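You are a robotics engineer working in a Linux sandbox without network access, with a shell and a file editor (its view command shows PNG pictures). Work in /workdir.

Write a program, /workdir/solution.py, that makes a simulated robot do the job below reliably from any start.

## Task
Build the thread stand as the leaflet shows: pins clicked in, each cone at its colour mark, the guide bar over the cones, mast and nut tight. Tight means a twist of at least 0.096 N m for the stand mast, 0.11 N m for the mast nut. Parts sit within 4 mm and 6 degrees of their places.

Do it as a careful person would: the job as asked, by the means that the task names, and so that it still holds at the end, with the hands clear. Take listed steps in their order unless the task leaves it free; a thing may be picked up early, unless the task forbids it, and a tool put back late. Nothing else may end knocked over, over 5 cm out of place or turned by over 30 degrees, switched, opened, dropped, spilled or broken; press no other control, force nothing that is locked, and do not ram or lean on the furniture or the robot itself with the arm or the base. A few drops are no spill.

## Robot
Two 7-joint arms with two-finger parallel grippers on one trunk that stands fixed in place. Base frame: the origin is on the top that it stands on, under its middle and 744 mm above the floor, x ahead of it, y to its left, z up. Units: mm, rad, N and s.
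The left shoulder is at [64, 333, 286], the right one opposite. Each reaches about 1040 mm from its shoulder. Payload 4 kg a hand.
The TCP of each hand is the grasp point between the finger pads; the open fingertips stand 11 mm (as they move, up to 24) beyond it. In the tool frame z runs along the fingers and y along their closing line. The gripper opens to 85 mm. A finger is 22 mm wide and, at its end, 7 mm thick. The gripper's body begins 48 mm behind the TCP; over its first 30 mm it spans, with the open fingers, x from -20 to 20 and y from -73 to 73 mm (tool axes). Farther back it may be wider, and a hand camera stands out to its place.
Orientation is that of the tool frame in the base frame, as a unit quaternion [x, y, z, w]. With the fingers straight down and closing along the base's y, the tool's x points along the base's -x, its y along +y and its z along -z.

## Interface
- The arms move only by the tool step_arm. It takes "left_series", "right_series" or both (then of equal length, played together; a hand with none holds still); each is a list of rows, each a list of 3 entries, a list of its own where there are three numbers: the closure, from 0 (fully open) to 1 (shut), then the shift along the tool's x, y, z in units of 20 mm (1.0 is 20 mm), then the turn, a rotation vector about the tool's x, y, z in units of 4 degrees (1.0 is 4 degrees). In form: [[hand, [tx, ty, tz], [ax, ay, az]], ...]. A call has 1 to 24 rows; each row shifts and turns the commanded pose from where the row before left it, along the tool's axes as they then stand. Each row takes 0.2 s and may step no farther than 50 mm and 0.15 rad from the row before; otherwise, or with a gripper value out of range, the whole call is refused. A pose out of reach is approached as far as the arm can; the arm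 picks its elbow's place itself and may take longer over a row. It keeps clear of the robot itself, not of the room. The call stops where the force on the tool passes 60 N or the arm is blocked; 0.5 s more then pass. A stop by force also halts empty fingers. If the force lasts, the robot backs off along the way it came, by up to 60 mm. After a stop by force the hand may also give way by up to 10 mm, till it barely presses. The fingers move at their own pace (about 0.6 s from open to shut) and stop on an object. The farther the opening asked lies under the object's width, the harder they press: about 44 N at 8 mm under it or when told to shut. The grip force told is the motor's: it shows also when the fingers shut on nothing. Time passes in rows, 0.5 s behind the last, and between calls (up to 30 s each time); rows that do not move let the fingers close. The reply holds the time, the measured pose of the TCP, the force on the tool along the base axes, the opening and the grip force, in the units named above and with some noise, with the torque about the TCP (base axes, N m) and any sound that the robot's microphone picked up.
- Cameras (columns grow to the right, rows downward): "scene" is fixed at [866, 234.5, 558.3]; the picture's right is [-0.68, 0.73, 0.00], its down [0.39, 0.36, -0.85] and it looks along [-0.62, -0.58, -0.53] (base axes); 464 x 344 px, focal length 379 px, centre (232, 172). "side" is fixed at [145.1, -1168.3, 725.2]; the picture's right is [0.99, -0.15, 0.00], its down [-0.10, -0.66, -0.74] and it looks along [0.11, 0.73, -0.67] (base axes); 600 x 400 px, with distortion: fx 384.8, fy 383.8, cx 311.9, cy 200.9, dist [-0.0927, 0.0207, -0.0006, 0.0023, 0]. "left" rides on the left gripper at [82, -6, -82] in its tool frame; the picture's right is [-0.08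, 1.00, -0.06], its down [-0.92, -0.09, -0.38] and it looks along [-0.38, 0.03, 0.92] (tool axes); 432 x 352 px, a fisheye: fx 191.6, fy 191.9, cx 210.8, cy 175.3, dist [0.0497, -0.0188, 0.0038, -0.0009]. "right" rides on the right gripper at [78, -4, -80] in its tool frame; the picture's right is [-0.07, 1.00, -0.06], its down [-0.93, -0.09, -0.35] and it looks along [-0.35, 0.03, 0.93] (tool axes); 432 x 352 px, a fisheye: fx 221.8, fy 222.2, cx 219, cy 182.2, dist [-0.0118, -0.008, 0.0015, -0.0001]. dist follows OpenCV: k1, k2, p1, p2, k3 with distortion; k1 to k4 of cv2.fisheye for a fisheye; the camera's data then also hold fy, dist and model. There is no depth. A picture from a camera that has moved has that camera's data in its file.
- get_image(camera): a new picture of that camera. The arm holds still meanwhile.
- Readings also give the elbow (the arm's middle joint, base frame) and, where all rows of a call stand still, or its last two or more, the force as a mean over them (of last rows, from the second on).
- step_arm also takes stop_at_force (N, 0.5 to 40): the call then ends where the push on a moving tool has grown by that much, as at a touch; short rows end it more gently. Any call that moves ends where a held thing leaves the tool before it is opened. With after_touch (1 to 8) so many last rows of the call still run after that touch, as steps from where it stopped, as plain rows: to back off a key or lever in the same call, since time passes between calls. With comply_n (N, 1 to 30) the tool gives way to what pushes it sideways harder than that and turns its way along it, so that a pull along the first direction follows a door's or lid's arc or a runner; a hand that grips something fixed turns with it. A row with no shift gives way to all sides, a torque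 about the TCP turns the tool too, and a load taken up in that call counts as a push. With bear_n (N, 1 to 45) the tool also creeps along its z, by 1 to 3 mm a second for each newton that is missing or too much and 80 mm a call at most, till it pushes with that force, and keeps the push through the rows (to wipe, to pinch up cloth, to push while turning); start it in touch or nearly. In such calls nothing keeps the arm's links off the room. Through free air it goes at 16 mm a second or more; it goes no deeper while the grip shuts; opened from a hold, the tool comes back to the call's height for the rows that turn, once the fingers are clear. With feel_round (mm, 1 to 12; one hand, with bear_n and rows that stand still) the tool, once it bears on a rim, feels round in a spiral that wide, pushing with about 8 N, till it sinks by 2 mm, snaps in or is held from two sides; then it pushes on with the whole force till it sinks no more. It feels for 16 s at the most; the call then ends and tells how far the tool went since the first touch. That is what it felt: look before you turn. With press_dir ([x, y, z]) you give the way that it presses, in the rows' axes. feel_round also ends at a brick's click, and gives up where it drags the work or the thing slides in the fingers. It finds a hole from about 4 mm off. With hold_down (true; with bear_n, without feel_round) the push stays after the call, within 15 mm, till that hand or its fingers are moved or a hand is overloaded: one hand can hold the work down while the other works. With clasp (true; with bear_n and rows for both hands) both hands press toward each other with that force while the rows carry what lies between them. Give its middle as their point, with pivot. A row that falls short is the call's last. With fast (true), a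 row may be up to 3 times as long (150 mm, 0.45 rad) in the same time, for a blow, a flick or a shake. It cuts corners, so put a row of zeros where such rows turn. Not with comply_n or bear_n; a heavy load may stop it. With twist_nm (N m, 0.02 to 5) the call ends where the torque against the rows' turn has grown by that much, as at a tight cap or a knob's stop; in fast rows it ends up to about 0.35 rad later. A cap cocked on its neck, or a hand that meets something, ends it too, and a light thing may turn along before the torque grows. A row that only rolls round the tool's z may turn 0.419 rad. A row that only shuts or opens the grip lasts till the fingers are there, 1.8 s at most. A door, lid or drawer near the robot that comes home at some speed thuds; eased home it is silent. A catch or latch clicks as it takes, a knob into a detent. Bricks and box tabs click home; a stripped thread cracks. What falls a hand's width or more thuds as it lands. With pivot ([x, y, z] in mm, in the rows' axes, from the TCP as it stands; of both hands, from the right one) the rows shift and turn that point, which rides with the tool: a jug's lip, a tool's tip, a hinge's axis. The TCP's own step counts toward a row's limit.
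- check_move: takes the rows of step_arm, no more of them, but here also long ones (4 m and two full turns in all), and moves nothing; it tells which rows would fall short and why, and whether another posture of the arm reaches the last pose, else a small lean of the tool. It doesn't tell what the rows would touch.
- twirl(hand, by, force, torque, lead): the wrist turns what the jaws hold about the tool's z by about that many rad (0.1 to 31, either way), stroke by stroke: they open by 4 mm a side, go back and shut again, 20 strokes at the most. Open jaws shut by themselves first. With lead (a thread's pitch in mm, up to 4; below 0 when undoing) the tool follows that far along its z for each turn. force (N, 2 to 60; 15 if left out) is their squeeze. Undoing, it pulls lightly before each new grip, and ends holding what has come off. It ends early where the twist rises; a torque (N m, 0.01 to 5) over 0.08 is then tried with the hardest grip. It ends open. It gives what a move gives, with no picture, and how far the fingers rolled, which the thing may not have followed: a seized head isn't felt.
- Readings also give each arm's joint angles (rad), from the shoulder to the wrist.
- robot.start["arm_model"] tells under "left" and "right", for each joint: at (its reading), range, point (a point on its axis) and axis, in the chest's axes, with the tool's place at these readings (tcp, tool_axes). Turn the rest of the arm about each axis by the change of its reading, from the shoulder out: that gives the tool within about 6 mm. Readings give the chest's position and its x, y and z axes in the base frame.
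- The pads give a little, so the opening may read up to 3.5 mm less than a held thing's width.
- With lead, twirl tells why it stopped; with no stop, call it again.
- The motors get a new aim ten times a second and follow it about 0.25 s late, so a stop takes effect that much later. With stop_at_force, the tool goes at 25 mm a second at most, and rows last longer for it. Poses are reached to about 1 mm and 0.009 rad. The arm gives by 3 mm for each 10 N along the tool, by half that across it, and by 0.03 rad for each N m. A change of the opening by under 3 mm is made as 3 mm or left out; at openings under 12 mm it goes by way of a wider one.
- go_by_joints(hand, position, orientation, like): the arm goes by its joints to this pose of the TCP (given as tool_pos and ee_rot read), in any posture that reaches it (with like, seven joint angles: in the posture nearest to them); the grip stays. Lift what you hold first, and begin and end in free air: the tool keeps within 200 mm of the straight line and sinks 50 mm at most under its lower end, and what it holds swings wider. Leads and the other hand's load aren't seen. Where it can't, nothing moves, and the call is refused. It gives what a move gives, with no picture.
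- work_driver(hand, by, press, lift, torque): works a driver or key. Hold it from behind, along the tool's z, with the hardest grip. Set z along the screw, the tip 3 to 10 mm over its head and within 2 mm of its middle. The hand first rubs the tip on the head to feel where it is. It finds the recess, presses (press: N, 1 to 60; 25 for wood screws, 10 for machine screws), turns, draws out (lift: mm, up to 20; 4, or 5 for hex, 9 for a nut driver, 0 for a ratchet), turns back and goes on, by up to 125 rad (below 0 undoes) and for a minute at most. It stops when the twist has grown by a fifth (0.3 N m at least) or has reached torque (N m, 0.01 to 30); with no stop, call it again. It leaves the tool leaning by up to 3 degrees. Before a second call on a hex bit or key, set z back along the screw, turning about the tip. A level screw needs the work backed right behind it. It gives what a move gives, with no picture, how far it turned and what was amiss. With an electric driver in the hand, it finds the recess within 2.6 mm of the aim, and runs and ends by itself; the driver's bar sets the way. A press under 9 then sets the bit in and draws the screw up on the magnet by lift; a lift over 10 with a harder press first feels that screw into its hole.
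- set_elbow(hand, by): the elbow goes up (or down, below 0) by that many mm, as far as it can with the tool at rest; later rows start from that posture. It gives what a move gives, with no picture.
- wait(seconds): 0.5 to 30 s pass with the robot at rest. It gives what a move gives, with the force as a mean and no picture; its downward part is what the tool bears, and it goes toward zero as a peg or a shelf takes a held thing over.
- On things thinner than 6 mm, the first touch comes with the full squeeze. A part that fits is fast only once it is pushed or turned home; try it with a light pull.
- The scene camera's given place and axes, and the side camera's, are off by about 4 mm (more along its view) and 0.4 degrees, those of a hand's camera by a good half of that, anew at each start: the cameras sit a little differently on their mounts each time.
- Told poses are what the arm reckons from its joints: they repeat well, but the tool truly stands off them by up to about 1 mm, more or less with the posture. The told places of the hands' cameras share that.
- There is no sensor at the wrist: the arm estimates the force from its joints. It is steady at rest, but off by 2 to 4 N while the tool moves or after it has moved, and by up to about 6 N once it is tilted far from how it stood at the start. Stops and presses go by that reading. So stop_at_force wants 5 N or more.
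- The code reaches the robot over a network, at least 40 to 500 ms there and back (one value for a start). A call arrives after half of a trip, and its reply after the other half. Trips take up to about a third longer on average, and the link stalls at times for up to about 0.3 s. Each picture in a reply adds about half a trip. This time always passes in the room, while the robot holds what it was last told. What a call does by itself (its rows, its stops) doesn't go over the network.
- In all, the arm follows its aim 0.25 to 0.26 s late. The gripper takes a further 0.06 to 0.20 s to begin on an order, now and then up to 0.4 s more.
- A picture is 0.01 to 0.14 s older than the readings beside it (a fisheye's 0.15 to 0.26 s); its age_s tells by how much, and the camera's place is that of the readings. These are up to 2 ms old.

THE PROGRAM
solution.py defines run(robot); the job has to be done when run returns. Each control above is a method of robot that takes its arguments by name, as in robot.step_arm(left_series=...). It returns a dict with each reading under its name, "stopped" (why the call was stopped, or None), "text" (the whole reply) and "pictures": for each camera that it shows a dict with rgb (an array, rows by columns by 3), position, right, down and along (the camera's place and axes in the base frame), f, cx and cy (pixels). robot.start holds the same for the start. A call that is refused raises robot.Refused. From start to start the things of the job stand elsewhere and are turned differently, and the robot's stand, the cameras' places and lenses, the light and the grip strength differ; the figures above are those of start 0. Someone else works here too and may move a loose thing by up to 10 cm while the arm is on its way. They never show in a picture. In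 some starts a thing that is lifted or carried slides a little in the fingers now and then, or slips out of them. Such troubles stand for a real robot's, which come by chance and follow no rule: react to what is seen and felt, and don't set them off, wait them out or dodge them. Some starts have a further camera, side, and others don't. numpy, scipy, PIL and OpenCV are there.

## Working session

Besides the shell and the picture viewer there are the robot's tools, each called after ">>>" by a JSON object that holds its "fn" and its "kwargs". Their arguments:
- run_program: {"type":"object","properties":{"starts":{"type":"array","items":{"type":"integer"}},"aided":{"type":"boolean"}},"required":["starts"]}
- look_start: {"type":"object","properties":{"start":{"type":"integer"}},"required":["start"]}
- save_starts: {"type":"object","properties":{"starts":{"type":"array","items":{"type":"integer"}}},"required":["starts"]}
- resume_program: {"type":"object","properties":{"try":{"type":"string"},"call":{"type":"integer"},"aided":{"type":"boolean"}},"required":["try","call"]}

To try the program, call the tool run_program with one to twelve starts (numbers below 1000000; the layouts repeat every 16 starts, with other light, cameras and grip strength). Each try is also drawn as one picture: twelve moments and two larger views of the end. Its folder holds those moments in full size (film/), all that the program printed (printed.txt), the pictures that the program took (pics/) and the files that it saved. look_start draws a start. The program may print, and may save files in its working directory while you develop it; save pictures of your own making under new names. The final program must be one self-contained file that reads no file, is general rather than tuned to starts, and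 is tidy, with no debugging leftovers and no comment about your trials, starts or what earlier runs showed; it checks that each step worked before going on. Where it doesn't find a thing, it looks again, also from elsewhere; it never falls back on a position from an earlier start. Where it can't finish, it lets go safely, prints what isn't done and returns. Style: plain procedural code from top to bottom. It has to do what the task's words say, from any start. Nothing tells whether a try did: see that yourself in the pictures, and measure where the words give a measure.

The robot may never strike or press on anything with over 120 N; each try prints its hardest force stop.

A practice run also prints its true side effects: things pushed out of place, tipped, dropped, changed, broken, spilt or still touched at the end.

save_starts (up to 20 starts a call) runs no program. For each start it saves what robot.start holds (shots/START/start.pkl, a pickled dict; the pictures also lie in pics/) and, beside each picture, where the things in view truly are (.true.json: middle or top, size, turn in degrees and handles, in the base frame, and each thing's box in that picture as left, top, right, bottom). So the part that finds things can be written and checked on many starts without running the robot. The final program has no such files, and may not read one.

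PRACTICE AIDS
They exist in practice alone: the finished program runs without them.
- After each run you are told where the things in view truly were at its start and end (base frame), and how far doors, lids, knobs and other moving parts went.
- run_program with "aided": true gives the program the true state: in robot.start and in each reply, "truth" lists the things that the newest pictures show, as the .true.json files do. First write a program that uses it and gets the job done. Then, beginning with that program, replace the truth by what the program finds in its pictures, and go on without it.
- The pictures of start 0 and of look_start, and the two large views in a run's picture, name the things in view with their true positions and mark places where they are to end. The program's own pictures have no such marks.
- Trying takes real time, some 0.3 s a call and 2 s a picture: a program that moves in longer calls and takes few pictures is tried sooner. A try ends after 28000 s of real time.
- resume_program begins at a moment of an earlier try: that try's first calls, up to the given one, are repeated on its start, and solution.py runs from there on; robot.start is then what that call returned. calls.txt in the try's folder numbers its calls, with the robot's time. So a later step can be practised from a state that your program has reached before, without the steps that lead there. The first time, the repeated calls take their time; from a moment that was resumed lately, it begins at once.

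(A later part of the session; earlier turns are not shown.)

```bash
cd /workdir; cat src/0_head.py src/1_cam.py src/2_parts.py
```

```text
"""Builds the thread stand: mast, pins, felt pads, cone holders, cones, guide bar and nut.

The arm next to the stand's base does the work. Its hand camera finds each part by the part's
edges, watches it in the fingers and checks it in its place. Lengths are in mm.
"""
import cv2
import numpy as np
from scipy.optimize import linear_sum_assignment
from scipy.spatial.transform import Rotation

UP = np.array([0.0, 0.0, 1.0])
ZERO = [0.0, 0.0, 0.0]


class Setback(Exception):
    """A step did not work."""


def unit(v):
    v = np.asarray(v, float)
    return v / (np.linalg.norm(v, axis=-1, keepdims=True) + 1e-12)


def rotation(vector):
    return Rotation.from_rotvec(vector).as_matrix()


def rotation_vector(matrix):
    return Rotation.from_matrix(matrix).as_rotvec()


def at_height(point, z):
    return np.array([point[0], point[1], z], float)


def apart(a, b):
    """The horizontal distance of two points."""
    return float(np.hypot(a[0] - b[0], a[1] - b[1]))


def heading(direction):
    return np.degrees(np.arctan2(direction[1], direction[0]))


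# ---------------------------------------------------------------- pictures

FINE = 2


def project(view, points):
    """The pixels of base-frame points in a picture."""
    local = (points - view["position"]) @ view["axes"]
    x, y, z = local[..., 0], local[..., 1], local[..., 2]
    k = view["dist"]
    radius = np.hypot(x, y) + 1e-9
    if view["model"] == "fisheye":
        t = np.arctan2(radius, z)
        gain = t * (1 + t * t * (k[0] + t * t * (k[1] + t * t * (k[2] + t * t * k[3])))) / radius
    else:
        t = np.minimum(radius / np.maximum(z, 1e-3), 1.5)
        gain = t * (1 + t * t * (k[0] + t * t * k[1])) / radius
    return np.stack([x * gain, y * gain], -1) * view["focal"] + view["centre"]


def sample(image, pixels, zoom=1):
    """Image values between the pixels; zero outside."""
    flat = ((pixels + 0.5) * zoom - 0.5).astype(np.float32).reshape(-1, 2)
    grid = np.resize(flat, (len(flat) // 1024 + 1, 1024, 2))
    values = cv2.remap(image, grid, None, cv2.INTER_LINEAR).reshape(grid.size // 2, -1)
    return values[:len(flat)].reshape(pixels.shape[:-1] + image.shape[2:])


def remount(view, mount):
    """The view with its camera shifted and turned from the told pose, in the camera's axes."""
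    position, axes = view["told"]
    return dict(view, position=position + axes @ mount[:3], axes=axes @ rotation(mount[3:] / 200))


def make_view(picture, mount, hand):
    """A picture with its edge maps; the hand (point groups) and the lens's dark rim are masked."""
    axes = Rotation.from_matrix(np.stack([picture[k] for k in ("right", "down", "along")], 1)).as_matrix()
    rgb = np.asarray(picture["rgb"], np.float32)
    view = remount({"told": (np.array(picture["position"], float), axes), "rgb": rgb,
                    "focal": np.array([picture["f"], picture.get("fy", picture["f"])]),
                    "centre": np.array([picture["cx"], picture["cy"]]) - 0.5,
                    "dist": picture.get("dist", np.zeros(4)), "model": picture.get("model")}, mount)

    level = cv2.resize(np.sqrt(rgb + 10), None, fx=FINE, fy=FINE, interpolation=cv2.INTER_CUBIC)
    level = cv2.GaussianBlur(level, None, 0.6 * FINE)
    gx, gy = (cv2.Sobel(level, cv2.CV_32F, i, 1 - i, scale=FINE / 8) for i in (1, 0))
    xx, yy, xy = (gx * gx).mean(2), (gy * gy).mean(2), (gx * gy).mean(2)
    peak = cv2.dilate(xx + yy, cv2.getStructuringElement(cv2.MORPH_ELLIPSE, (7, 7)))
    peak = cv2.GaussianBlur(peak, None, 1.0) + 0.1 ** 2
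    view["edges"] = np.dstack([(xx - yy) / peak, 2 * xy / peak, gx.mean(2), gy.mean(2)])
    view["slopes"] = np.dstack([xx, yy, xy])

    _, areas = cv2.connectedComponents((cv2.blur(rgb.max(2), (3, 3)) < 9).astype(np.uint8))
    corners = areas[[0, 0, -1, -1], [0, -1, 0, -1]]
    hidden = np.isin(areas, corners[corners > 0]).astype(np.uint8)
    for points in hand:
        cv2.fillConvexPoly(hidden, cv2.convexHull(project(view, points).round().astype(np.int32)), 1)
    view["open"] = 1 - cv2.dilate(hidden, np.ones((7, 7))).astype(np.float32)
    view["new"] = np.ones_like(view["open"])
    return view


def blackness(view):
    """How black each pixel is, from 0 to 1."""
    bright, dull = view["rgb"].max(2), view["rgb"].min(2)
    return np.clip(2.5 - 4 * (2 * bright - dull) / np.median(bright[view["open"] > 0]), 0, 1)


def changes(view, old, points):
    """The view with only what is new since an old one, taken of some points from the same pose."""
    shift = cv2.estimateAffine2D(project(old, points), project(view, points))[0]
    now, then = (cv2.GaussianBlur(np.sqrt(item["rgb"] + 10), None, 0.8) for item in (view, old))
    then = cv2.warpAffine(then, shift, now.shape[1::-1], borderMode=cv2.BORDER_REPLICATE)
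    then *= np.median((now / then)[view["open"] > 0], 0)
    lighter, darker = (now - cv2.dilate(then, None)).max(2), (cv2.erode(then, None) - now).max(2)
    new = cv2.dilate(np.clip(np.maximum(lighter, darker) / 0.4 - 1, 0, 1), np.ones((7, 7)))
    return dict(view, new=new, edges=view["edges"] * cv2.resize(new, None, fx=FINE, fy=FINE)[..., None],
                blackened=blackness(view) * np.clip(darker - 0.4, 0, 1))


def edge_pixels(view, points, tangents):
    """Edge elements in a picture: their pixels and their normals, which point out of the part."""
    pixels = project(view, points)
    along = unit(project(view, points + 0.2 * tangents) - pixels)
    return pixels, np.stack([-along[..., 1], along[..., 0]], -1)


def edge_match(view, pixels, normals, shade):
    """How well the picture's edges lie along the elements, from -1 to 1."""
    found = sample(view["edges"], pixels, FINE)
    nx, ny = normals[..., 0], normals[..., 1]
    match = found[..., 0] * (nx * nx - ny * ny) + found[..., 1] * 2 * nx * ny
    wrong_way = shade * (found[..., 2] * nx + found[..., 3] * ny) > 0
    return np.where(wrong_way, np.minimum(match, 0), match)


def score(views, outline, origins, axes, least=0.5):
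    """The mean edge match of an outline at many poses, with at least so many views' worth in sight."""
    total, seen = np.zeros(len(origins)), np.zeros(len(origins))
    for view in views:
        in_sight = np.nonzero(unit(origins - view["position"]) @ view["axes"][:, 2] > 0.35)[0]
        for some in np.array_split(in_sight, len(in_sight) // 1500 + 1):
            points, tangents, shade, weight = outline(origins[some], axes[some], view["position"])
            pixels, normals = edge_pixels(view, points, tangents)
            weight = weight / (weight.sum(1, keepdims=True) + 1e-9) * sample(view["open"], pixels)
            total[some] += (weight * edge_match(view, pixels, normals, shade)).sum(1)
            seen[some] += weight.sum(1)
    return total / np.maximum(seen, least)


def edge_offsets(view, pixels, normals, shade, reach):
    """How far along its normal each element's edge lies in the picture, and how clear it is."""
    steps = np.arange(-reach, reach + 0.01, 0.5)
    along, normals = pixels[:, None] + normals[:, None] * steps[:, None], normals[:, None]
    nx, ny = normals[..., 0], normals[..., 1]
    slopes = sample(view["slopes"], along, FINE)
    slope = np.sqrt(np.abs(slopes[..., 0] * nx * nx + slopes[..., 1] * ny * ny + 2 * slopes[..., 2] * nx * ny))
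    before, here, after = slope[:, :-2], slope[:, 1:-1], slope[:, 2:]
    clear = edge_match(view, along, normals, shade[:, None])[:, 1:-1] * ((here >= before) & (here > after))
    best = np.arange(len(pixels)), np.argmax(clear * np.exp(-(steps[1:-1] / reach) ** 2), 1)
    between = (before - after)[best] / ((before - 2 * here + after)[best] - 1e-9)
    return steps[1:-1][best[1]] + 0.25 * np.clip(between, -1, 1), np.maximum(clear[best] - 0.15, 0)


def fit(scene, spread, reaches=(4, 3, 2, 2, 2)):
    """The parameters, about zero within spread, that lay scene(parameters) on the pictures' edges.

    scene gives a list of (view, outline, origin, axes).
    """
    def elements(values):
        return [(view, *(item[0] for item in outline(origin[None], axes[None], view["position"])))
                for view, outline, origin, axes in scene(values)]

    values, prior = np.zeros(len(spread)), 0.5 / np.square(spread)
    for reach in reaches:
        nudged = [elements(values + 0.05 * row) for row in np.eye(len(values))]
        slopes, offsets, weights = [], [], []
        for index, (view, points, tangents, shade, weight) in enumerate(elements(values)):
            pixels, normals = edge_pixels(view, points, tangents)
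            offset, clear = edge_offsets(view, pixels, normals, shade, reach)
            slopes.append(np.stack([((project(*other[index][:2]) - pixels) * normals).sum(1) / 0.05
                                    for other in nudged], 1))
            offsets.append(offset)
            weights.append(weight * clear * sample(view["open"], pixels))
        slopes, offsets, weights = np.vstack(slopes), np.concatenate(offsets), np.concatenate(weights)
        step = np.zeros(len(values))
        for width in (reach, reach / 2, reach / 3, reach / 3):
            weighed = slopes.T * weights / (1 + ((offsets - slopes @ step) / width) ** 2) ** 2
            step = np.linalg.solve(weighed @ slopes + np.diag(prior), weighed @ offsets - prior * values)
        values = values + step
    return values


# ---------------------------------------------------------------- the parts' outlines

SEATS = (-128.0, -52.0, 52.0, 128.0)
BASE_THICK, TRAY_THICK, BAR_THICK = 23.0, 9.0, 8.0
BASE, TRAY, RACK = (340.8, 110.8), (249, 297), (249, 31)
RACK_PLACE = (0, 120.5, 15)
RACK_HOLES = np.array([(x, 120.5, 0) for x in (-96, -32, 32, 96)])
MARK_OUT = -42.3
LIGHT, DARK = 1, -1


def flat_outline(scale, rectangles, holes=()):
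    """The outline of level faces: rectangles (x, y, z, length, width, shade) and holes (x, z, radius)."""
    rows = []
    for x, y, z, length, width, shade in rectangles:
        corners = np.array([[-1, -1], [1, -1], [1, 1], [-1, 1], [-1, -1]]) * [length / 2, width / 2] + [x, y]
        for a, b in zip(corners, corners[1:]):
            count = int(np.linalg.norm(b - a) / 30) + 3
            rows += [(*(a + (b - a) * (i + 1) / (count + 1)), z, *unit(b - a), 0, shade) for i in range(count)]
    for x, z, radius in holes:
        rows += [(x + radius * np.cos(a), radius * np.sin(a), z, -np.sin(a), np.cos(a), 0, DARK)
                 for a in np.arange(10) * np.pi / 5]
    rows = np.array(rows)

    def outline(origins, axes, eye):
        ones, turned = np.ones((len(origins), len(rows))), axes.transpose(0, 2, 1)
        return origins[:, None] + scale * rows[:, :3] @ turned, rows[:, 3:6] @ turned, ones * rows[:, 6], ones
    return outline


def base_outline(scale):
    marks = [(x, MARK_OUT, 0, 44, 18, DARK) for x in SEATS]
    return flat_outline(scale, [(*ZERO, *BASE, LIGHT)] + marks, [(x, 0, 5.9) for x in SEATS])


def bar_outline(scale):
    holes = [(0, BAR_THICK, 2.6)] + [(x, BAR_THICK, 2.2) for x in SEATS]
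    return flat_outline(scale, [(0, 0, BAR_THICK, 287, 20.8, LIGHT)], holes)


def tray_outline(scale, has_rack):
    return flat_outline(scale, [(*ZERO, *TRAY, 0), (*RACK_PLACE, *RACK, 0)][:1 + has_rack])


def upright(yaw):
    return rotation(np.multiply.outer(yaw, UP))


def grid_about(centre, reach, step):
    x, y = np.meshgrid(*[np.arange(-reach, reach + 1e-6, step)] * 2)
    return (centre + np.stack([x, y, 0 * x], -1))[np.hypot(x, y) <= reach]


def strongest(origins, scores, spacing, count):
    """Indices of the best scores that lie apart."""
    chosen, scores = [], scores.copy()
    while len(chosen) < count and scores.max() > 0:
        chosen.append(int(np.argmax(scores)))
        scores[np.linalg.norm(origins - origins[chosen[-1]], axis=1) < spacing] = 0
    return chosen


def ground_edges(views, ground):
    """The mean directions of the edges over a grid of points: with their sense, then without it."""
    total, seen = 0, 0
    for view in views:
        pixels = project(view, ground)
        grey = cv2.GaussianBlur(np.sqrt(sample(view["rgb"].min(2), pixels) + 10), None, 1.0)
        slopes = np.array([cv2.Sobel(grey, cv2.CV_32F, i, 1 - i, scale=1 / 8) for i in (1, 0)])
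        x, y = slopes / (np.hypot(*slopes) + 0.15)
        total = total + sample(view["open"] * view["new"], pixels) * np.array([x, y, x * x - y * y, 2 * x * y])
        seen = seen + sample(view["open"], pixels)
    return total / np.maximum(seen, 1.5, dtype=np.float32)


def flat_candidates(views, outline, axes, centre, reach, count):
    """Likely level poses (origin, yaw) of an outline at the height of centre."""
    step, half = 2.5, 82
    line = np.arange(-reach - step * half, reach + step * half, step)
    ground = centre + np.stack([*np.meshgrid(line, line), np.zeros((len(line),) * 2)], -1)
    fields = ground_edges(views, ground)
    best, best_yaw = np.zeros(ground.shape[:2]), np.zeros(ground.shape[:2])
    for yaw in np.radians(np.arange(0, 360, 2.0)):
        points, tangents, shade, weight = (item[0] for item in outline(np.zeros((1, 3)), upright([yaw]) @ axes, 1e4 * UP))
        column, row = (np.round(points[:, :2] / step).astype(int) + half).T
        x, y, plain, response = -tangents[:, 1], tangents[:, 0], shade == 0, 0
        for field, wanted in zip(fields, (shade * x, shade * y, plain * (x * x - y * y), plain * 2 * x * y)):
            if wanted.any():
                kernel = np.zeros((2 * half + 1,) * 2, np.float32)
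                np.add.at(kernel, (row, column), wanted * weight)
                response = response + cv2.filter2D(field, -1, kernel, borderType=cv2.BORDER_CONSTANT)
        best_yaw[response > best] = yaw
        best = np.maximum(best, response)
    best[np.linalg.norm(ground - centre, axis=-1) > reach] = 0
    ground = ground.reshape(-1, 3)
    return [(ground[i], best_yaw.flat[i]) for i in strongest(ground, best.ravel(), 12, count)]


# Sections of the round parts from foot to top: (radius, height, weight of the circle there, its
# shade, weight of the side that follows). The last circle of a hollow part is its bore.
SECTIONS = {
    "mast": [(7.9, 0, 0.5, 0, 4), (8, 180, 1.5, 0, 0), (2.6, 180, 0, 0, 1), (2.3, 200, 0.5, 0, 0)],
    "pin": [(5.5, 0, 0.3, DARK, 0.3), (5.5, 14, 0, 0, 0), (6, 14, 0, 0, 3), (5.7, 84, 0, 0, 0.5),
            (3.1, 95, 2, LIGHT, 0)],
    "bare pin": [(5.5, 0, 1.5, DARK, 1), (5.5, 14, 1, 0, 0), (6, 14, 0, 0, 3), (5.7, 84, 0, 0, 0.7),
                 (3.1, 95, 0.7, 0, 0)],
    "pad": [(26.8, 0, 2, DARK, 0), (26.8, 8.7, 3, 0, 0), (6.3, 8.7, 1, 0, 0)],
    "holder": [(16, 0, 2, DARK, 2), (11.7, 42, 1.5, 0, 0), (5.6, 42, 1.5, DARK, 0)],
    "cone": [(26.3, 6, 1.5, 0, 3), (19.3, 89.5, 1.5, 0, 0), (12, 89.5, 0, 0, 0.3), (12, 100, 1, 0, 0),
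             (7.9, 100, 2, DARK, 0)],
    "nut": [(14.3, 0, 2, 0, 0.5), (13.9, 10.6, 3, 0, 0), (2.5, 10.6, 1.5, DARK, 0)],
}
LYING = {kind: rotation([0, np.radians(tilt), 0]) for kind, tilt in (("mast", 90), ("pin", 90), ("holder", 96), ("cone", 95))}


def round_outline(kind, scale):
    """The outline of a round part as seen from an eye: its visible circles and its two sides."""
    section = np.array(SECTIONS[kind], float) * [scale, scale, 1, 1, 1]
    ends = np.vstack([[0, section[0, 1]], section[:, :2], [0, section[-1, 1]]])
    faces = unit(np.diff(ends, axis=0))[:, ::-1] * [1, -1]
    circles, sides = [], []
    for i, (radius, z, weight, shade, side_weight) in enumerate(section):
        count = 2 * int(4 + radius / 3) if weight else 0
        circles += [(radius, z, (k + 0.5) * 2 * np.pi / count, weight / count, shade, *faces[i], *faces[i + 1])
                    for k in range(count)]
        dr, dz = ends[i + 2] - ends[i + 1]
        count = int(1.5 + dz / 14) if side_weight else 0
        sides += [(radius + dr * (k + 0.5) / count, z + dz * (k + 0.5) / count, sign, side_weight / count / 2,
                   shade, dr / dz) for k in range(count) for sign in (-1, 1)]
    circles, sides = np.array(circles).T, np.array(sides).reshape(-1, 6).T

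    def outline(origins, axes, eye):
        up = axes[:, None, :, 2]
        high = ((eye - origins[:, None]) * up).sum(-1)
        toward = eye - origins[:, None] - high[..., None] * up
        far, toward = np.linalg.norm(toward, axis=-1) + 1e-6, unit(toward)
        across = np.cross(up, toward)

        def outward(angle):
            return np.cos(angle)[..., None] * toward + np.sin(angle)[..., None] * across

        radius, z, angle, weight, shade, *normals = circles
        facing = [(far * np.cos(angle) - radius) * nr + (high - z) * nz > 0 for nr, nz in (normals[:2], normals[2:])]
        first = (radius[:, None] * outward(angle) + z[:, None] * up + origins[:, None],
                 outward(angle + np.pi / 2) * np.sign(high - z)[..., None],
                 shade * (high - z > 0.5 * far), weight * (facing[0] | facing[1]) * 8)
        radius, z, sign, weight, shade, slope = sides
        cosine = (radius + slope * (high - z)) / far
        rim = outward(sign * np.arccos(np.clip(cosine, -1, 1)))
        second = (radius[:, None] * rim + z[:, None] * up + origins[:, None],
                  (slope[:, None] * rim + up) * sign[:, None], shade + 0 * far, weight * (np.abs(cosine) < 0.8) * 8)
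        return [np.concatenate(pair, 1) for pair in zip(first, second)]
    return outline


def new_part(kind, scale, origin, axes):
    """A part at a pose. Its spine is a row of discs (x, y, z, radius) that fill it out."""
    if kind == "bar":
        outline, spine = bar_outline(scale), [(x, 0, z, 11) for x in np.linspace(-134, 134, 19) for z in (0, BAR_THICK)]
    else:
        radii, heights = np.array(SECTIONS[kind])[:, :2].T
        levels = np.arange(0, heights[-1], 18)
        outline = round_outline(kind, scale)
        spine = [(0, 0, z, r) for z, r in sorted([*zip(levels, np.interp(levels, heights, radii)), *zip(heights, radii)])]
    return {"kind": kind, "origin": origin, "axes": axes, "outline": outline, "spine": scale * np.array(spine)}


def bare_part(kind, scale, origin, axes):
    """A part that is out of its hole, so that a pin shows its dark foot."""
    part = new_part(kind, scale, origin, axes)
    return dict(part, outline=round_outline("bare pin", scale)) if kind == "pin" else part


def part_points(part):
    angles = np.arange(12) * np.pi / 6
    ring = np.stack([np.cos(angles), np.sin(angles), 0 * angles], 1)
    points = part["spine"][:, None, :3] + part["spine"][:, None, 3:] * ring
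    return points.reshape(-1, 3) @ part["axes"].T + part["origin"]


def part_middle(part):
    return part["origin"] + part["axes"][:, 2] * part["spine"][-1, 2] / 2


def part_bottom(part):
    return part_points(part)[:, 2].min()


def part_top(part):
    return part_points(part)[:, 2].max()


def part_tilt(part):
    """A part's angle to the vertical, in degrees."""
    return np.degrees(np.arccos(np.clip(part["axes"][2, 2], -1, 1)))


def part_turned(part, turn):
    """A part turned about its middle."""
    middle = part_middle(part)
    return dict(part, origin=middle + turn @ (part["origin"] - middle), axes=turn @ part["axes"])


def part_score(views, part, least):
    return score(views, part["outline"], part["origin"][None], part["axes"][None], least)[0]


def part_posts(part):
    """Upright posts (x, y, radius, top) that hold a part."""
    x, y, z = (part["spine"][:, :3] @ part["axes"].T + part["origin"]).T
    radii = part["spine"][:, 3]
    return np.stack([x, y, radii, z + radii * np.hypot(*part["axes"][:2, 2])], 1)


def slab_posts(slab, scale, size, middle=ZERO):
    """Posts that fill out a level slab: closely along its edges, loosely inside."""
    lines = [np.linspace(12 - side / 2, side / 2 - 12, int(side / 13)) for side in size]
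    spots = [(x, y, -1) for i, x in enumerate(lines[0]) for j, y in enumerate(lines[1])
             if abs(x) == lines[0][-1] or abs(y) == lines[1][-1] or i % 2 == j % 2 == 0]
    return np.insert(slab["origin"] + scale * np.add(spots, middle) @ slab["axes"].T, 2, 12 * scale, 1)


def without(view, parts):
    """The view with some parts masked."""
    mask = view["open"].copy()
    for part in parts:
        rings = project(view, part_points(part)).round().astype(np.int32).reshape(-1, 12, 2)
        for first in range(len(rings)):
            hull = cv2.convexHull(rings[first:first + 4].reshape(-1, 2))
            cv2.fillConvexPoly(mask, hull, 0)
            cv2.polylines(mask, [hull], True, 0, 3)
    return dict(view, open=mask)


def freedoms(shifts, turns=ZERO, axes=np.eye(3)):
    """Ways in which a part may be off: so many mm along the axes and degrees about them."""
    rows = np.kron(np.eye(2), axes.T) * np.r_[shifts, np.radians(turns)][:, None]
    return rows[rows.any(1)]


def refine(views, guess, ways, reaches=(4, 3, 2, 2), least=0.5):
    """A part as it fits the views, with its score."""
    def pose(values):
        twist = values @ ways
        return guess["origin"] + twist[:3], rotation(twist[3:]) @ guess["axes"]

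    origin, axes = pose(fit(lambda values: [(view, guess["outline"], *pose(values)) for view in views],
                            np.ones(len(ways)), reaches))
    part = dict(guess, origin=origin, axes=axes)
    return dict(part, score=part_score(views, part, least))


def likeliest(views, part, origins, axes, count, least):
    """The part at the best of many poses."""
    origins, axes = np.broadcast_arrays(origins[..., None], axes)
    origins, axes = origins[..., 0].reshape(-1, 3), axes.reshape(-1, 3, 3)
    scores = score(views, part["outline"], origins, axes, least) + 1
    return [dict(part, origin=origins[i], axes=axes[i]) for i in strongest(origins, scores, 12, count)]
```

```bash
cd /workdir; cat src/3_arm.py src/4_plan.py
```

```text
# ---------------------------------------------------------------- the arm's reach and outline

WRIST_BACK = 309.5
JOINT_MARGIN = np.array([0.1, 0.1, 0.1, 0.012, 0.1, 0.08, 0.12])
JOINT_EASE = np.array([1, 1, 0.4, 1, 1, 1, 1])


def tool_axes(yaw, lean=0.0):
    """Fingers down and the camera toward yaw; the wrist leans away from the camera (degrees)."""
    return Rotation.from_euler("ZY", [yaw, -lean], degrees=True).as_matrix() @ np.diag([1.0, -1, -1])


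def forward(arm, joints):
    """The tool's place and axes, and a point and the axis of each joint."""
    model = arm["model"]
    turns = rotation(unit(model["axis"]) * (joints - model["at"])[:, None])
    axes, shift, points, lines = np.eye(3), arm["chest"], [], []
    for turn, point, line in zip(turns, model["point"], model["axis"]):
        points.append(axes @ point + shift)
        lines.append(axes @ line)
        shift = shift + axes @ (point - turn @ point)
        axes = axes @ turn
    return axes @ model["tcp"] + shift, axes @ model["tool_axes"].T, np.array(points), np.array(lines)


def solve_joints(arm, place, axes, joints):
    low, high = arm["model"]["range"].T + [JOINT_MARGIN, -JOINT_MARGIN]
    joints = np.clip(joints, low, high)
    for _ in range(40):
        tcp, now, points, lines = forward(arm, joints)
        error = np.r_[(place - tcp) / 300, rotation_vector(axes @ now.T)]
        if np.abs(error).max() < 5e-4:
            return joints
        jacobian = np.vstack([np.cross(lines, tcp - points).T / 300, lines.T])
        ease = JOINT_EASE
        for _ in range(2):
            eased = jacobian * ease
            step = ease * (eased.T @ np.linalg.solve(eased @ eased.T + 1e-3 * np.eye(6), error))
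            ease = ease * ~(((joints <= low) & (step < 0)) | ((joints >= high) & (step > 0)))
        joints = np.clip(joints + step * min(1, 0.3 / (np.abs(step).max() + 1e-9)), low, high)
    return None


def posture(arm, place, axes):
    """Joint angles with the elbow up that reach a pose, or None."""
    wrist = place - WRIST_BACK * axes[:, 2] - arm["shoulder"]
    if not 240 < np.linalg.norm(wrist) < 725:
        return None
    sense = np.sign(arm["model"]["axis"][0][2])
    seed = np.array([sense * np.arctan2(wrist[1], wrist[0]), 0.4, 0, 1.8, 0, 0.94, 0])
    rest = forward(arm, seed)[1].T @ axes
    seed[6] = -sense * np.arctan2(rest[1, 0] - rest[0, 1], rest[0, 0] + rest[1, 1])
    joints = solve_joints(arm, place, axes, seed)
    if joints is None or abs(joints[2]) > 1.0 or abs(joints[4]) > 1.7 or joints[5] < 0.25:
        return None
    return joints


def tip_reach(gap):
    """How far the fingertips stand beyond the TCP at an opening."""
    return np.sqrt(57.15 ** 2 - (gap / 2 - 5.5) ** 2) - 32.9


def box_points(xs, ys, zs):
    grids = [np.linspace(a, b, int(abs(b - a) / 9) + 2) for a, b in (xs, ys, zs)]
    return np.stack(np.meshgrid(*grids), -1).reshape(-1, 3)


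def finger_boxes(gap):
    """Point groups that fill out the fingers and their links, in the tool frame."""
    half, tip = gap / 2, tip_reach(gap)
    boxes = [box_points((-11, 11), (half, half + 7.5), (tip - 18, tip)),
             box_points((-11, 11), (half, half + 14), (tip - 38, tip - 20)),
             box_points((-15, 15), (half, half + 28), (tip - 54, tip - 40)),
             box_points((-15, 15), (half / 2, half / 2 + 50), (tip - 72, tip - 56)),
             box_points((-20, 20), (0, 64 + gap / 10), (-88, -49))]
    return boxes + [box * [1, -1, 1] for box in boxes]


def hand_points(gap):
    """Points that fill out the fingers, gripper, cameras and wrist, in the tool frame."""
    angle, back = np.meshgrid(np.arange(0, 6.28, 0.26), np.arange(-100, -330, -15))
    wrist = np.stack([39 * np.cos(angle), 39 * np.sin(angle), back], -1).reshape(-1, 3)
    return np.vstack([*finger_boxes(gap), wrist,
                      box_points((-58, -37), (-17, 17), (-118, -79)),
                      box_points((66, 102), (-19, 19), (-112, -76)),
                      box_points((38, 78), (-47, 47), (-170, -134))])


def clearance(points, posts):
    """The least distance of points from upright posts (x, y, radius, top)."""
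    if not len(posts):
        return 999.0
    posts = np.asarray(posts, float)
    side = np.linalg.norm(points[:, None, :2] - posts[:, :2], axis=-1) - posts[:, 2]
    return float(np.maximum(side, points[:, None, 2] - posts[:, 3]).min())


def own_clearance(arm, points, joints):
    """The least distance of points from the trunk, the arm's column and the upper arm."""
    x, y, z = arm["shoulder"]
    shoulder, elbow = forward(arm, joints)[2][[1, 3]]
    bone = elbow - shoulder
    nearest = shoulder + np.clip((points - shoulder) @ bone / (bone @ bone), 0, 1)[:, None] * bone
    return min(np.linalg.norm(points - nearest, axis=1).min() - 55,
               clearance(points, [(x, y, 48, z), (x, -y, 60, z + 60), (0, 0, 75, 140), (0, 0, 45, 2000)]))


def can_descend(arm, place, axes, body, drop):
    """Whether the tool can come straight down to a pose from so much higher."""
    joints = posture(arm, place, axes)
    for spot in place + np.linspace(0, drop, 4)[:, None] * UP:
        if joints is not None:
            joints = solve_joints(arm, spot, axes, joints)
        if joints is None or joints[3] < 0.25 or own_clearance(arm, body @ axes.T + spot, joints) < 3:
            return False
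    return True


def highest(arm, joints, top):
    """Joint angles that have the tool straight above, at height top or as near to it as it gets."""
    place, axes = forward(arm, joints)[:2]
    for z in np.linspace(place[2], max(top, place[2]), 7)[1:]:
        higher = solve_joints(arm, at_height(place, z), axes, joints)
        if higher is None or higher[3] < 0.25:
            break
        joints = higher
    return joints


# ---------------------------------------------------------------- moving

def new_arm(robot, hand):
    model = {key: np.array(value, float) for key, value in robot.start["arm_model"][hand].items()}
    chest = np.array(robot.start["chest position"], float)
    arm = {"robot": robot, "hand": hand, "model": model, "chest": chest, "clicks": 0,
           "shoulder": chest + at_height(model["point"][0], model["point"][1][2]),
           "opening": 85.0, "mount": np.zeros(6)}
    take_reply(arm, robot.start)
    return arm


def take_reply(arm, reply, aim=None):
    """Keeps a reply's readings. Without a known aim, the next move starts from the pose read."""
    hand = arm["hand"]
    arm["place"] = np.array(reply[hand + "_tool_pos"], float)
    arm["axes"] = Rotation.from_quat(reply[hand + "_ee_rot"]).as_matrix()
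    arm["joints"] = np.array(reply[hand + "_joint angles"], float)
    arm["force"] = np.array(reply[hand + "_wrist_force"], float)
    arm["gap"], arm["squeeze"] = reply[hand + "_finger_gap"], reply[hand + "_finger_force"]
    arm["aim"] = aim if aim and not reply["stopped"] else (arm["place"], arm["axes"])
    arm["clicks"] += any(sound in str(reply.get("heard")) for sound in ("snap", "click"))
    trace(arm, reply)  # DEV
    return reply


def play(arm, rows, aim=None, **options):
    return take_reply(arm, arm["robot"].step_arm(**{arm["hand"] + "_series": rows}, **options), aim)


def still_rows(arm, count):
    return [[1 - arm["opening"] / 85, ZERO, ZERO]] * count


def rows_to(arm, place, axes, step):
    start, start_axes = arm["aim"]
    turn = rotation_vector(start_axes.T @ axes)
    count = int(np.ceil(max(np.linalg.norm(place - start) / step, np.linalg.norm(turn) / 0.12, 1)))
    return [[1 - arm["opening"] / 85,
             ((place - start) @ start_axes @ rotation(turn * i / count) / count / 20).tolist(),
             (np.degrees(turn) / count / 4).tolist()] for i in range(count)]


def move(arm, place, axes=None, step=35.0, rest=0, **options):
    """Moves the tool in a straight line. Tells whether a force stopped it."""
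    axes = arm["aim"][1] if axes is None else axes
    rows = rows_to(arm, place, axes, step) + still_rows(arm, rest)
    for first in range(0, len(rows), 24):
        if play(arm, rows[first:first + 24], (place, axes), **options)["stopped"]:
            return True
    return False


def steer(arm, point, target, **options):
    """Brings a point that rides with the tool to target, allowing for the arm's present lag."""
    return move(arm, arm["aim"][0] + target - arm["place"] - arm["axes"] @ point, **options)


def set_opening(arm, opening):
    arm["opening"] = float(np.clip(opening, 0, 85))
    play(arm, still_rows(arm, 1), arm["aim"])


def swing(arm, place, axes, joints):
    """Moves the tool by the arm's joints. Tells whether it was stopped."""
    reply = arm["robot"].go_by_joints(hand=arm["hand"], position=place.tolist(), like=joints.tolist(),
                                      orientation=Rotation.from_matrix(axes).as_quat().tolist())
    return take_reply(arm, reply, (place, axes))["stopped"]


# ---------------------------------------------------------------- ways through the room

def on_base(job, x, height, y=0.0):
    return job["base"]["origin"] + job["scale"] * job["base"]["axes"] @ [x, y, height]


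def in_tool(part, place, axes):
    """A part in the frame of a tool pose."""
    return dict(part, origin=(part["origin"] - place) @ axes, axes=axes.T @ part["axes"])


def in_room(held, place, axes):
    """A held part in the base frame, with the tool at a pose."""
    return dict(held, origin=place + axes @ held["origin"], axes=axes @ held["axes"])


def tool_for(held, part):
    """The tool's pose that has a held part at the pose of part."""
    axes = part["axes"] @ held["axes"].T
    return part["origin"] - axes @ held["origin"], axes


def carried(job):
    return in_room(job["held"], job["arm"]["place"], job["arm"]["axes"])


def obstacles(job, but=None, above=-np.inf):
    """Posts for the leaflet, the trays, the base and the parts, as far as they stand higher than a level."""
    posts = np.vstack([job["leaflet"], slab_posts(job["base"], job["scale"], BASE),
                       *(posts for zone in job["zones"] for posts in zone["posts"]),
                       *(part_posts(part) for part in job["loose"] + job["built"] if part is not but)])
    return posts[posts[:, 3] > above]


def room(points, posts):
    """The clearance of points, leaving out what is far apart anyway."""
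    low, high = points.min(0), points.max(0)
    near = np.all((posts[:, :2] > low[:2] - 70) & (posts[:, :2] < high[:2] + 70), 1) & (posts[:, 3] > low[2] - 20)
    return clearance(points[points[:, 2] < posts[near, 3].max(initial=low[2]) + 21], posts[near])


def waypoints(job, first, last, most_out):
    """Postures from first to last that have the tool at most so far out toward the table's edge."""
    arm, inward = job["arm"], job["base"]["axes"][:, 1]
    hops = np.abs(last - first) / ([0.7] * 4 + [1.3] * 3 if job["held"] else 1.3)
    stops = np.linspace(first, last, int(hops.max()) + 2)
    poses = [forward(arm, joints)[:2] for joints in stops]
    outs = np.array([(job["base"]["origin"] - place) @ inward for place, _ in poses])
    excess = outs - np.maximum(np.linspace(outs[0], outs[-1], len(outs)), most_out)
    for i in np.nonzero(excess > 1)[0]:
        joints = solve_joints(arm, poses[i][0] + excess[i] * inward, poses[i][1], stops[i])
        if joints is not None:
            stops[i] = joints
    return stops


def is_free(job, stops, body, posts):
    for first, last in zip(stops, stops[1:]):
        for joints in np.linspace(first, last, 14):
            place, axes = forward(job["arm"], joints)[:2]
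            points = body @ axes.T + place
            if min(room(points, posts), points[:, 2].min() - job["base"]["origin"][2] - 10,
                   own_clearance(job["arm"], points, joints) + 15) < 15:
                return False
    return True


def check_hold(job):
    """Notices a part that has left the fingers, keeps where that was, and opens them."""
    if job["held"] and (job["arm"]["squeeze"] < 1.2 or job["arm"]["gap"] < 4):
        job.update(lost=carried(job), held=None)
        set_opening(job["arm"], job["lost"]["opening"])
        raise Setback(f"the {job['lost']['kind']} is not in the fingers")


def check_way(job, stopped):
    check_hold(job)
    if stopped:
        raise Setback("the arm was stopped on its way")


def travel(job, place, axes):
    """Takes the tool to a pose in free air: up, past the things in the way, and down.

    A part is carried low and well inside the table's edge.
    """
    arm, posts = job["arm"], obstacles(job)
    goal = posture(arm, place, axes)
    if goal is None:
        raise Setback("a pose is out of reach")
    body = hand_points(arm["gap"])
    if job["held"]:
        body = np.vstack([body, part_points(job["held"])])
    ways = [(top, out) for top in np.arange(min(arm["place"][2], place[2]), 520, 20)
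            for out in ((100, 125, 160, 400) if job["held"] else (400,))]
    for top, out in sorted(ways, key=lambda way: way[0] + 1.5 * way[1]):
        stops = waypoints(job, highest(arm, arm["joints"], top), highest(arm, goal, top), out)
        if is_free(job, stops, body, posts):
            break
    else:
        raise Setback("there is no free way")
    log("travel", place, "top", top, out, len(stops))  # DEV
    height = forward(arm, stops[0])[0][2]
    if height > arm["place"][2] + 4:
        check_way(job, move(arm, at_height(arm["aim"][0], height)))
    fault(job, "carry", stops)  # DEV
    for joints in stops[1:]:
        if np.abs(joints - arm["joints"]).max() > 0.12:
            check_way(job, swing(arm, *forward(arm, joints)[:2], joints))
    check_way(job, move(arm, place, axes))


def approach(job, place, axes, opening):
    """Takes the empty hand to a pose, with the fingers no wider than needed on the way."""
    if opening < job["arm"]["opening"]:
        set_opening(job["arm"], opening)
    travel(job, place, axes)
    if opening > job["arm"]["opening"]:
        set_opening(job["arm"], opening)


# ---------------------------------------------------------------- grips

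# Per kind: the height of the fingertips' middle over its foot and its width there, for a part
# that stands and for one that lies. The fingers stay higher where the floor is in their way.
GRIPS = {"mast": [(169, 16), (92, 16)], "pin": [(70, 12), (52, 12)], "pad": [(0, 51)], "holder": [(33, 28), (25, 28)],
         "cone": [(76, 43), (48, 50)], "bar": [(0, 20)], "nut": [(0, 28)]}
# Per kind: the height of its foot over the base where it meets its mate, where the hand lets go
# of it at the lowest, and where it is home.
LEVELS = {"mast": (17, 5, 0), "pin": (0, -9, -15), "pad": (80, 0, 0), "holder": (80, 9, 9), "cone": (80, 9, 9),
          "bar": (200, 180, 180), "nut": (200, 192, 188)}
# Per kind: how much higher and how many degrees aslant it may be let go, to slide down its pin.
RELEASES = {"pad": [(73, slant) for slant in (0, -5, 5, -10, 10)],
            "holder": [(high, 0) for high in range(0, 41, 8)], "cone": [(high, 0) for high in range(0, 33, 8)]}
# The bar creeps round a little under the turning nut, so it is laid so many degrees the other way.
BAR_SKEW = -2
# What is taken off the posts where the fingers have to go close.
TIGHT = np.array([0, 0, 3.5, 2])


def grip_of(job, part):
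    """The height at which a part is gripped, its width there and the opening that clears it."""
    height, width = job["scale"] * np.array(GRIPS[part["kind"]][-int(part_tilt(part) > 60)])
    return height, width, width + 14


def grip_place(job, part, axes, shift=0):
    """The TCP that grips a part, so much nearer to its top, and whether the fingertips are at the floor then."""
    height, width, _ = grip_of(job, part)
    place = part["origin"] + (height + shift) * part["axes"][:, 2] - (tip_reach(width) - 11) * axes[:, 2]
    corner = 11 * (axes[:, 2] - np.sign(axes[2, 0]) * axes[:, 0])
    lowest = (place + corner + (tip_reach(width) - 11) * axes[:, 2])[2] - width / 2 * abs(axes[2, 1])
    lift = part_bottom(part) + 1 - lowest
    if lift < 0:
        return place, False
    return place + lift * UP - at_height(corner, 0) * np.interp(abs(axes[2, 0]), [0.14, 0.4], [0, 1]), True


def best_pose(job, options, opening, posts, drop, limit=np.inf):
    """Of options (cost, place, axes), the cheapest that the tool can come down to.

    Tight places cost more, and so does a camera that is turned toward the robot.
    """
    arm, body, best = job["arm"], hand_points(opening), (limit, None, None)
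    rated = [(cost + 3 - 3 * unit(at_height(place - arm["shoulder"], 0)) @ unit(at_height(axes[:, 0], 0)), place, axes)
             for cost, place, axes in options]
    for cost, place, axes in sorted(rated, key=lambda option: option[0]):
        if cost >= best[0]:
            break
        points = body @ axes.T + place
        gap = min(room(points, posts), points[body[:, 2] < -60, 2].min() - job["base"]["origin"][2], 16)
        cost += (16 - gap) ** 2 / 8
        if gap > 3 and cost < best[0] and can_descend(arm, place - 3 * UP, axes, body, drop):
            best = cost, place, axes
    return best


def plan_put(job, held, seat, limit=np.inf):
    """The cost of bringing a held part to its seat, and its pose where it is let go, or None."""
    kind, options = held["kind"], []
    entry, lowest, _ = LEVELS[kind]
    for yaw in np.radians([BAR_SKEW, BAR_SKEW + 180] if kind == "bar" else np.arange(0, 360, 15)):
        for high, slant in RELEASES.get(kind, [(0, 0)]):
            axes = job["base"]["axes"] @ upright(yaw) @ held["axes"].T @ rotation([0, np.radians(slant), 0])
            options.append((high / 2 + abs(slant), on_base(job, seat, lowest + high) - axes @ held["origin"], axes))
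    posts = obstacles(job, above=on_base(job, seat, lowest)[2])
    cost, place, axes = best_pose(job, options, held["opening"], posts, entry - lowest + 40, limit)
    return cost, None if place is None else in_room(held, place, axes)


def tried_at(job, part):
    """The tool's axes of the earlier attempts on a part where it is now."""
    return [axes for origin, axes in job["tried"] if apart(origin, part["origin"]) < 6]


def grip_options(job, part, lean):
    """The grips (cost, place, axes) that lean so far from a part's axis; those tried here before cost more.

    A rod that lies may be gripped anywhere along it.
    """
    shifts = (0, 16, -16, 28, -36) if part["kind"] in ("pin", "mast") and part_tilt(part) > 60 else (0,)
    tried, options = tried_at(job, part), []
    for yaw in range(0, 360, 180 if part["kind"] == "bar" or part_tilt(part) > 5 else 15):
        axes = part["axes"] @ tool_axes(yaw, lean)
        cost = sum(15 * np.exp(-np.square(axes - other).sum()) + 10 * (axes[:, 1] @ other[:, 1]) ** 8 for other in tried)
        options += [(cost + abs(shift) / 2, grip_place(job, part, axes, shift)[0], axes)
                    for shift in shifts if axes[2, 2] < -0.5]
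    return options


def plan_take(job, part, seat):
    """The best grip that suits both a part's place and its seat, or None."""
    opening, posts = grip_of(job, part)[2], obstacles(job, part, part_bottom(part) + 2)
    most = 72 if part_tilt(part) > 30 else 32 if part["kind"] in ("pad", "bar", "nut") else 40
    plan, limit = None, np.inf
    for lean in sorted(range(-most, most + 1, 8), key=abs):
        cost = abs(lean) * (2 if part["kind"] in ("mast", "nut") else 0.3)
        more, place, axes = best_pose(job, grip_options(job, part, lean), opening, posts, 100, limit - cost)
        if place is not None:
            rest, goal = plan_put(job, dict(in_tool(part, place, axes), opening=opening), seat, limit - cost - more)
            if goal:
                limit = cost + more + rest
                plan = {"cost": limit, "part": part, "pose": (place, axes), "opening": opening, "goal": goal, "to_seat": True}
    return plan


def plan_shift(job, part, seat):
    """A grip, if need be a tight one, to lay an awkward part before the base as it suits its seat, or None."""
    opening, posts = grip_of(job, part)[1] + 6, obstacles(job, part)
    options = [(cost + 30 * (1 + axes[2, 2]), place, axes)
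               for lean in range(-135, 136, 15) for cost, place, axes in grip_options(job, part, lean)]
    cost, place, axes = best_pose(job, options, opening, obstacles(job, part, part_bottom(part) + 2) - TIGHT, 100)
    if place is None:
        return None
    others = dict(job, loose=[other for other in job["loose"] if other is not part])
    spots = [on_base(job, x, -BASE_THICK, -125) for x in (0, -70, 70, -125, 125)]
    spots = [spot for spot in spots if all(apart(spot, part_middle(other)) > 85 for other in others["loose"])] or spots
    for yaw in (330, 210, 300, 240, 0, 180, 270, 60, 120):
        turn = job["base"]["axes"] @ upright(np.radians(yaw - heading(part["axes"][:, 2])))
        for spot in spots:
            goal = dict(part, origin=np.zeros(3), axes=turn @ part["axes"])
            goal["origin"] = spot - at_height(part_middle(goal), part_bottom(goal))
            there = [(0, *tool_for(in_tool(part, place, axes), goal))]
            if (room(part_points(goal), posts) > 8 and best_pose(job, there, opening, posts, 100)[0] < np.inf
                    and plan_take(others, goal, seat)):
                return {"cost": cost + 50, "part": part, "pose": (place, axes), "opening": opening, "goal": goal,
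                        "to_seat": False}
    return None


def plan_clearing(job, part, seat):
    """A grip that takes a hemmed-in part's nearest neighbour out of the way, or None."""
    gaps = [(clearance(part_points(part), part_posts(other) + [0, 0, 0, 999]) - other["spine"][-1, 2] / 2, other)
            for other in job["loose"] if other is not part and not other["stray"] and other["kind"] != "bar"]
    plans = (plan_shift(job, other, seat) for gap, other in sorted(gaps, key=lambda item: item[0]) if gap < 18)
    return next(filter(None, plans), None)


def plan_drag(job, part):
    """A pose with the shut fingers on a hemmed-in part, and their way that makes room round it, or None.

    A part that lies slides along its axis; across it, it rolls half as far as the fingers go.
    """
    posts, points = obstacles(job, part, part_bottom(part) + 2), part_points(part)
    axes, lies = upright(np.radians(heading(part["axes"][:, 2]))), part_tilt(part) > 60
    inward, front = job["base"]["axes"][:, 1], on_base(job, 0, 0, -155)
    rated = [(np.mean([min(room(third + axes @ shift, posts + [0, 0, 0, 99]), 20) for third in np.array_split(points, 3)])
              - np.linalg.norm(shift) / 40, shift) for shift in grid_about(np.zeros(3), 120, 6)
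             if (not lies or abs(shift[1]) < 7) and (part_middle(part) + axes @ shift - front) @ inward > 0]
    top = at_height(part_middle(part), part_top(part))
    turned = [(abs(lean) / 2, axes @ tool_axes(yaw, lean)) for yaw in range(0, 360, 90 if lies else 30) for lean in range(-24, 25, 8)]
    options = [(cost + abs(side), top + side * axes[:, 1] - tool @ [-11 * np.sign(round(tool[2, 0], 3)), 0, tip_reach(0)], tool)
               for cost, tool in turned for side in range(-6, 7, 3)]
    for _, shift in sorted(rated, key=lambda item: -item[0]):
        way, stages = axes @ (shift * [1, 1 + lies, 0]), np.linspace(0, 1, 9)
        if not shift.any() or len(tried_at(job, part)) > 2:
            break
        if min(room(points + axes @ shift * stage, posts) for stage in stages) > min(room(points, posts), 1) - 2:
            passed = np.vstack([posts - TIGHT - [*way[:2] * stage, 0, 0] for stage in stages[::2]])
            cost, *pose = best_pose(job, options, 0, passed, 60)
            if cost < np.inf:
                return {"cost": cost, "part": part, "pose": pose, "way": way}
    return None
```

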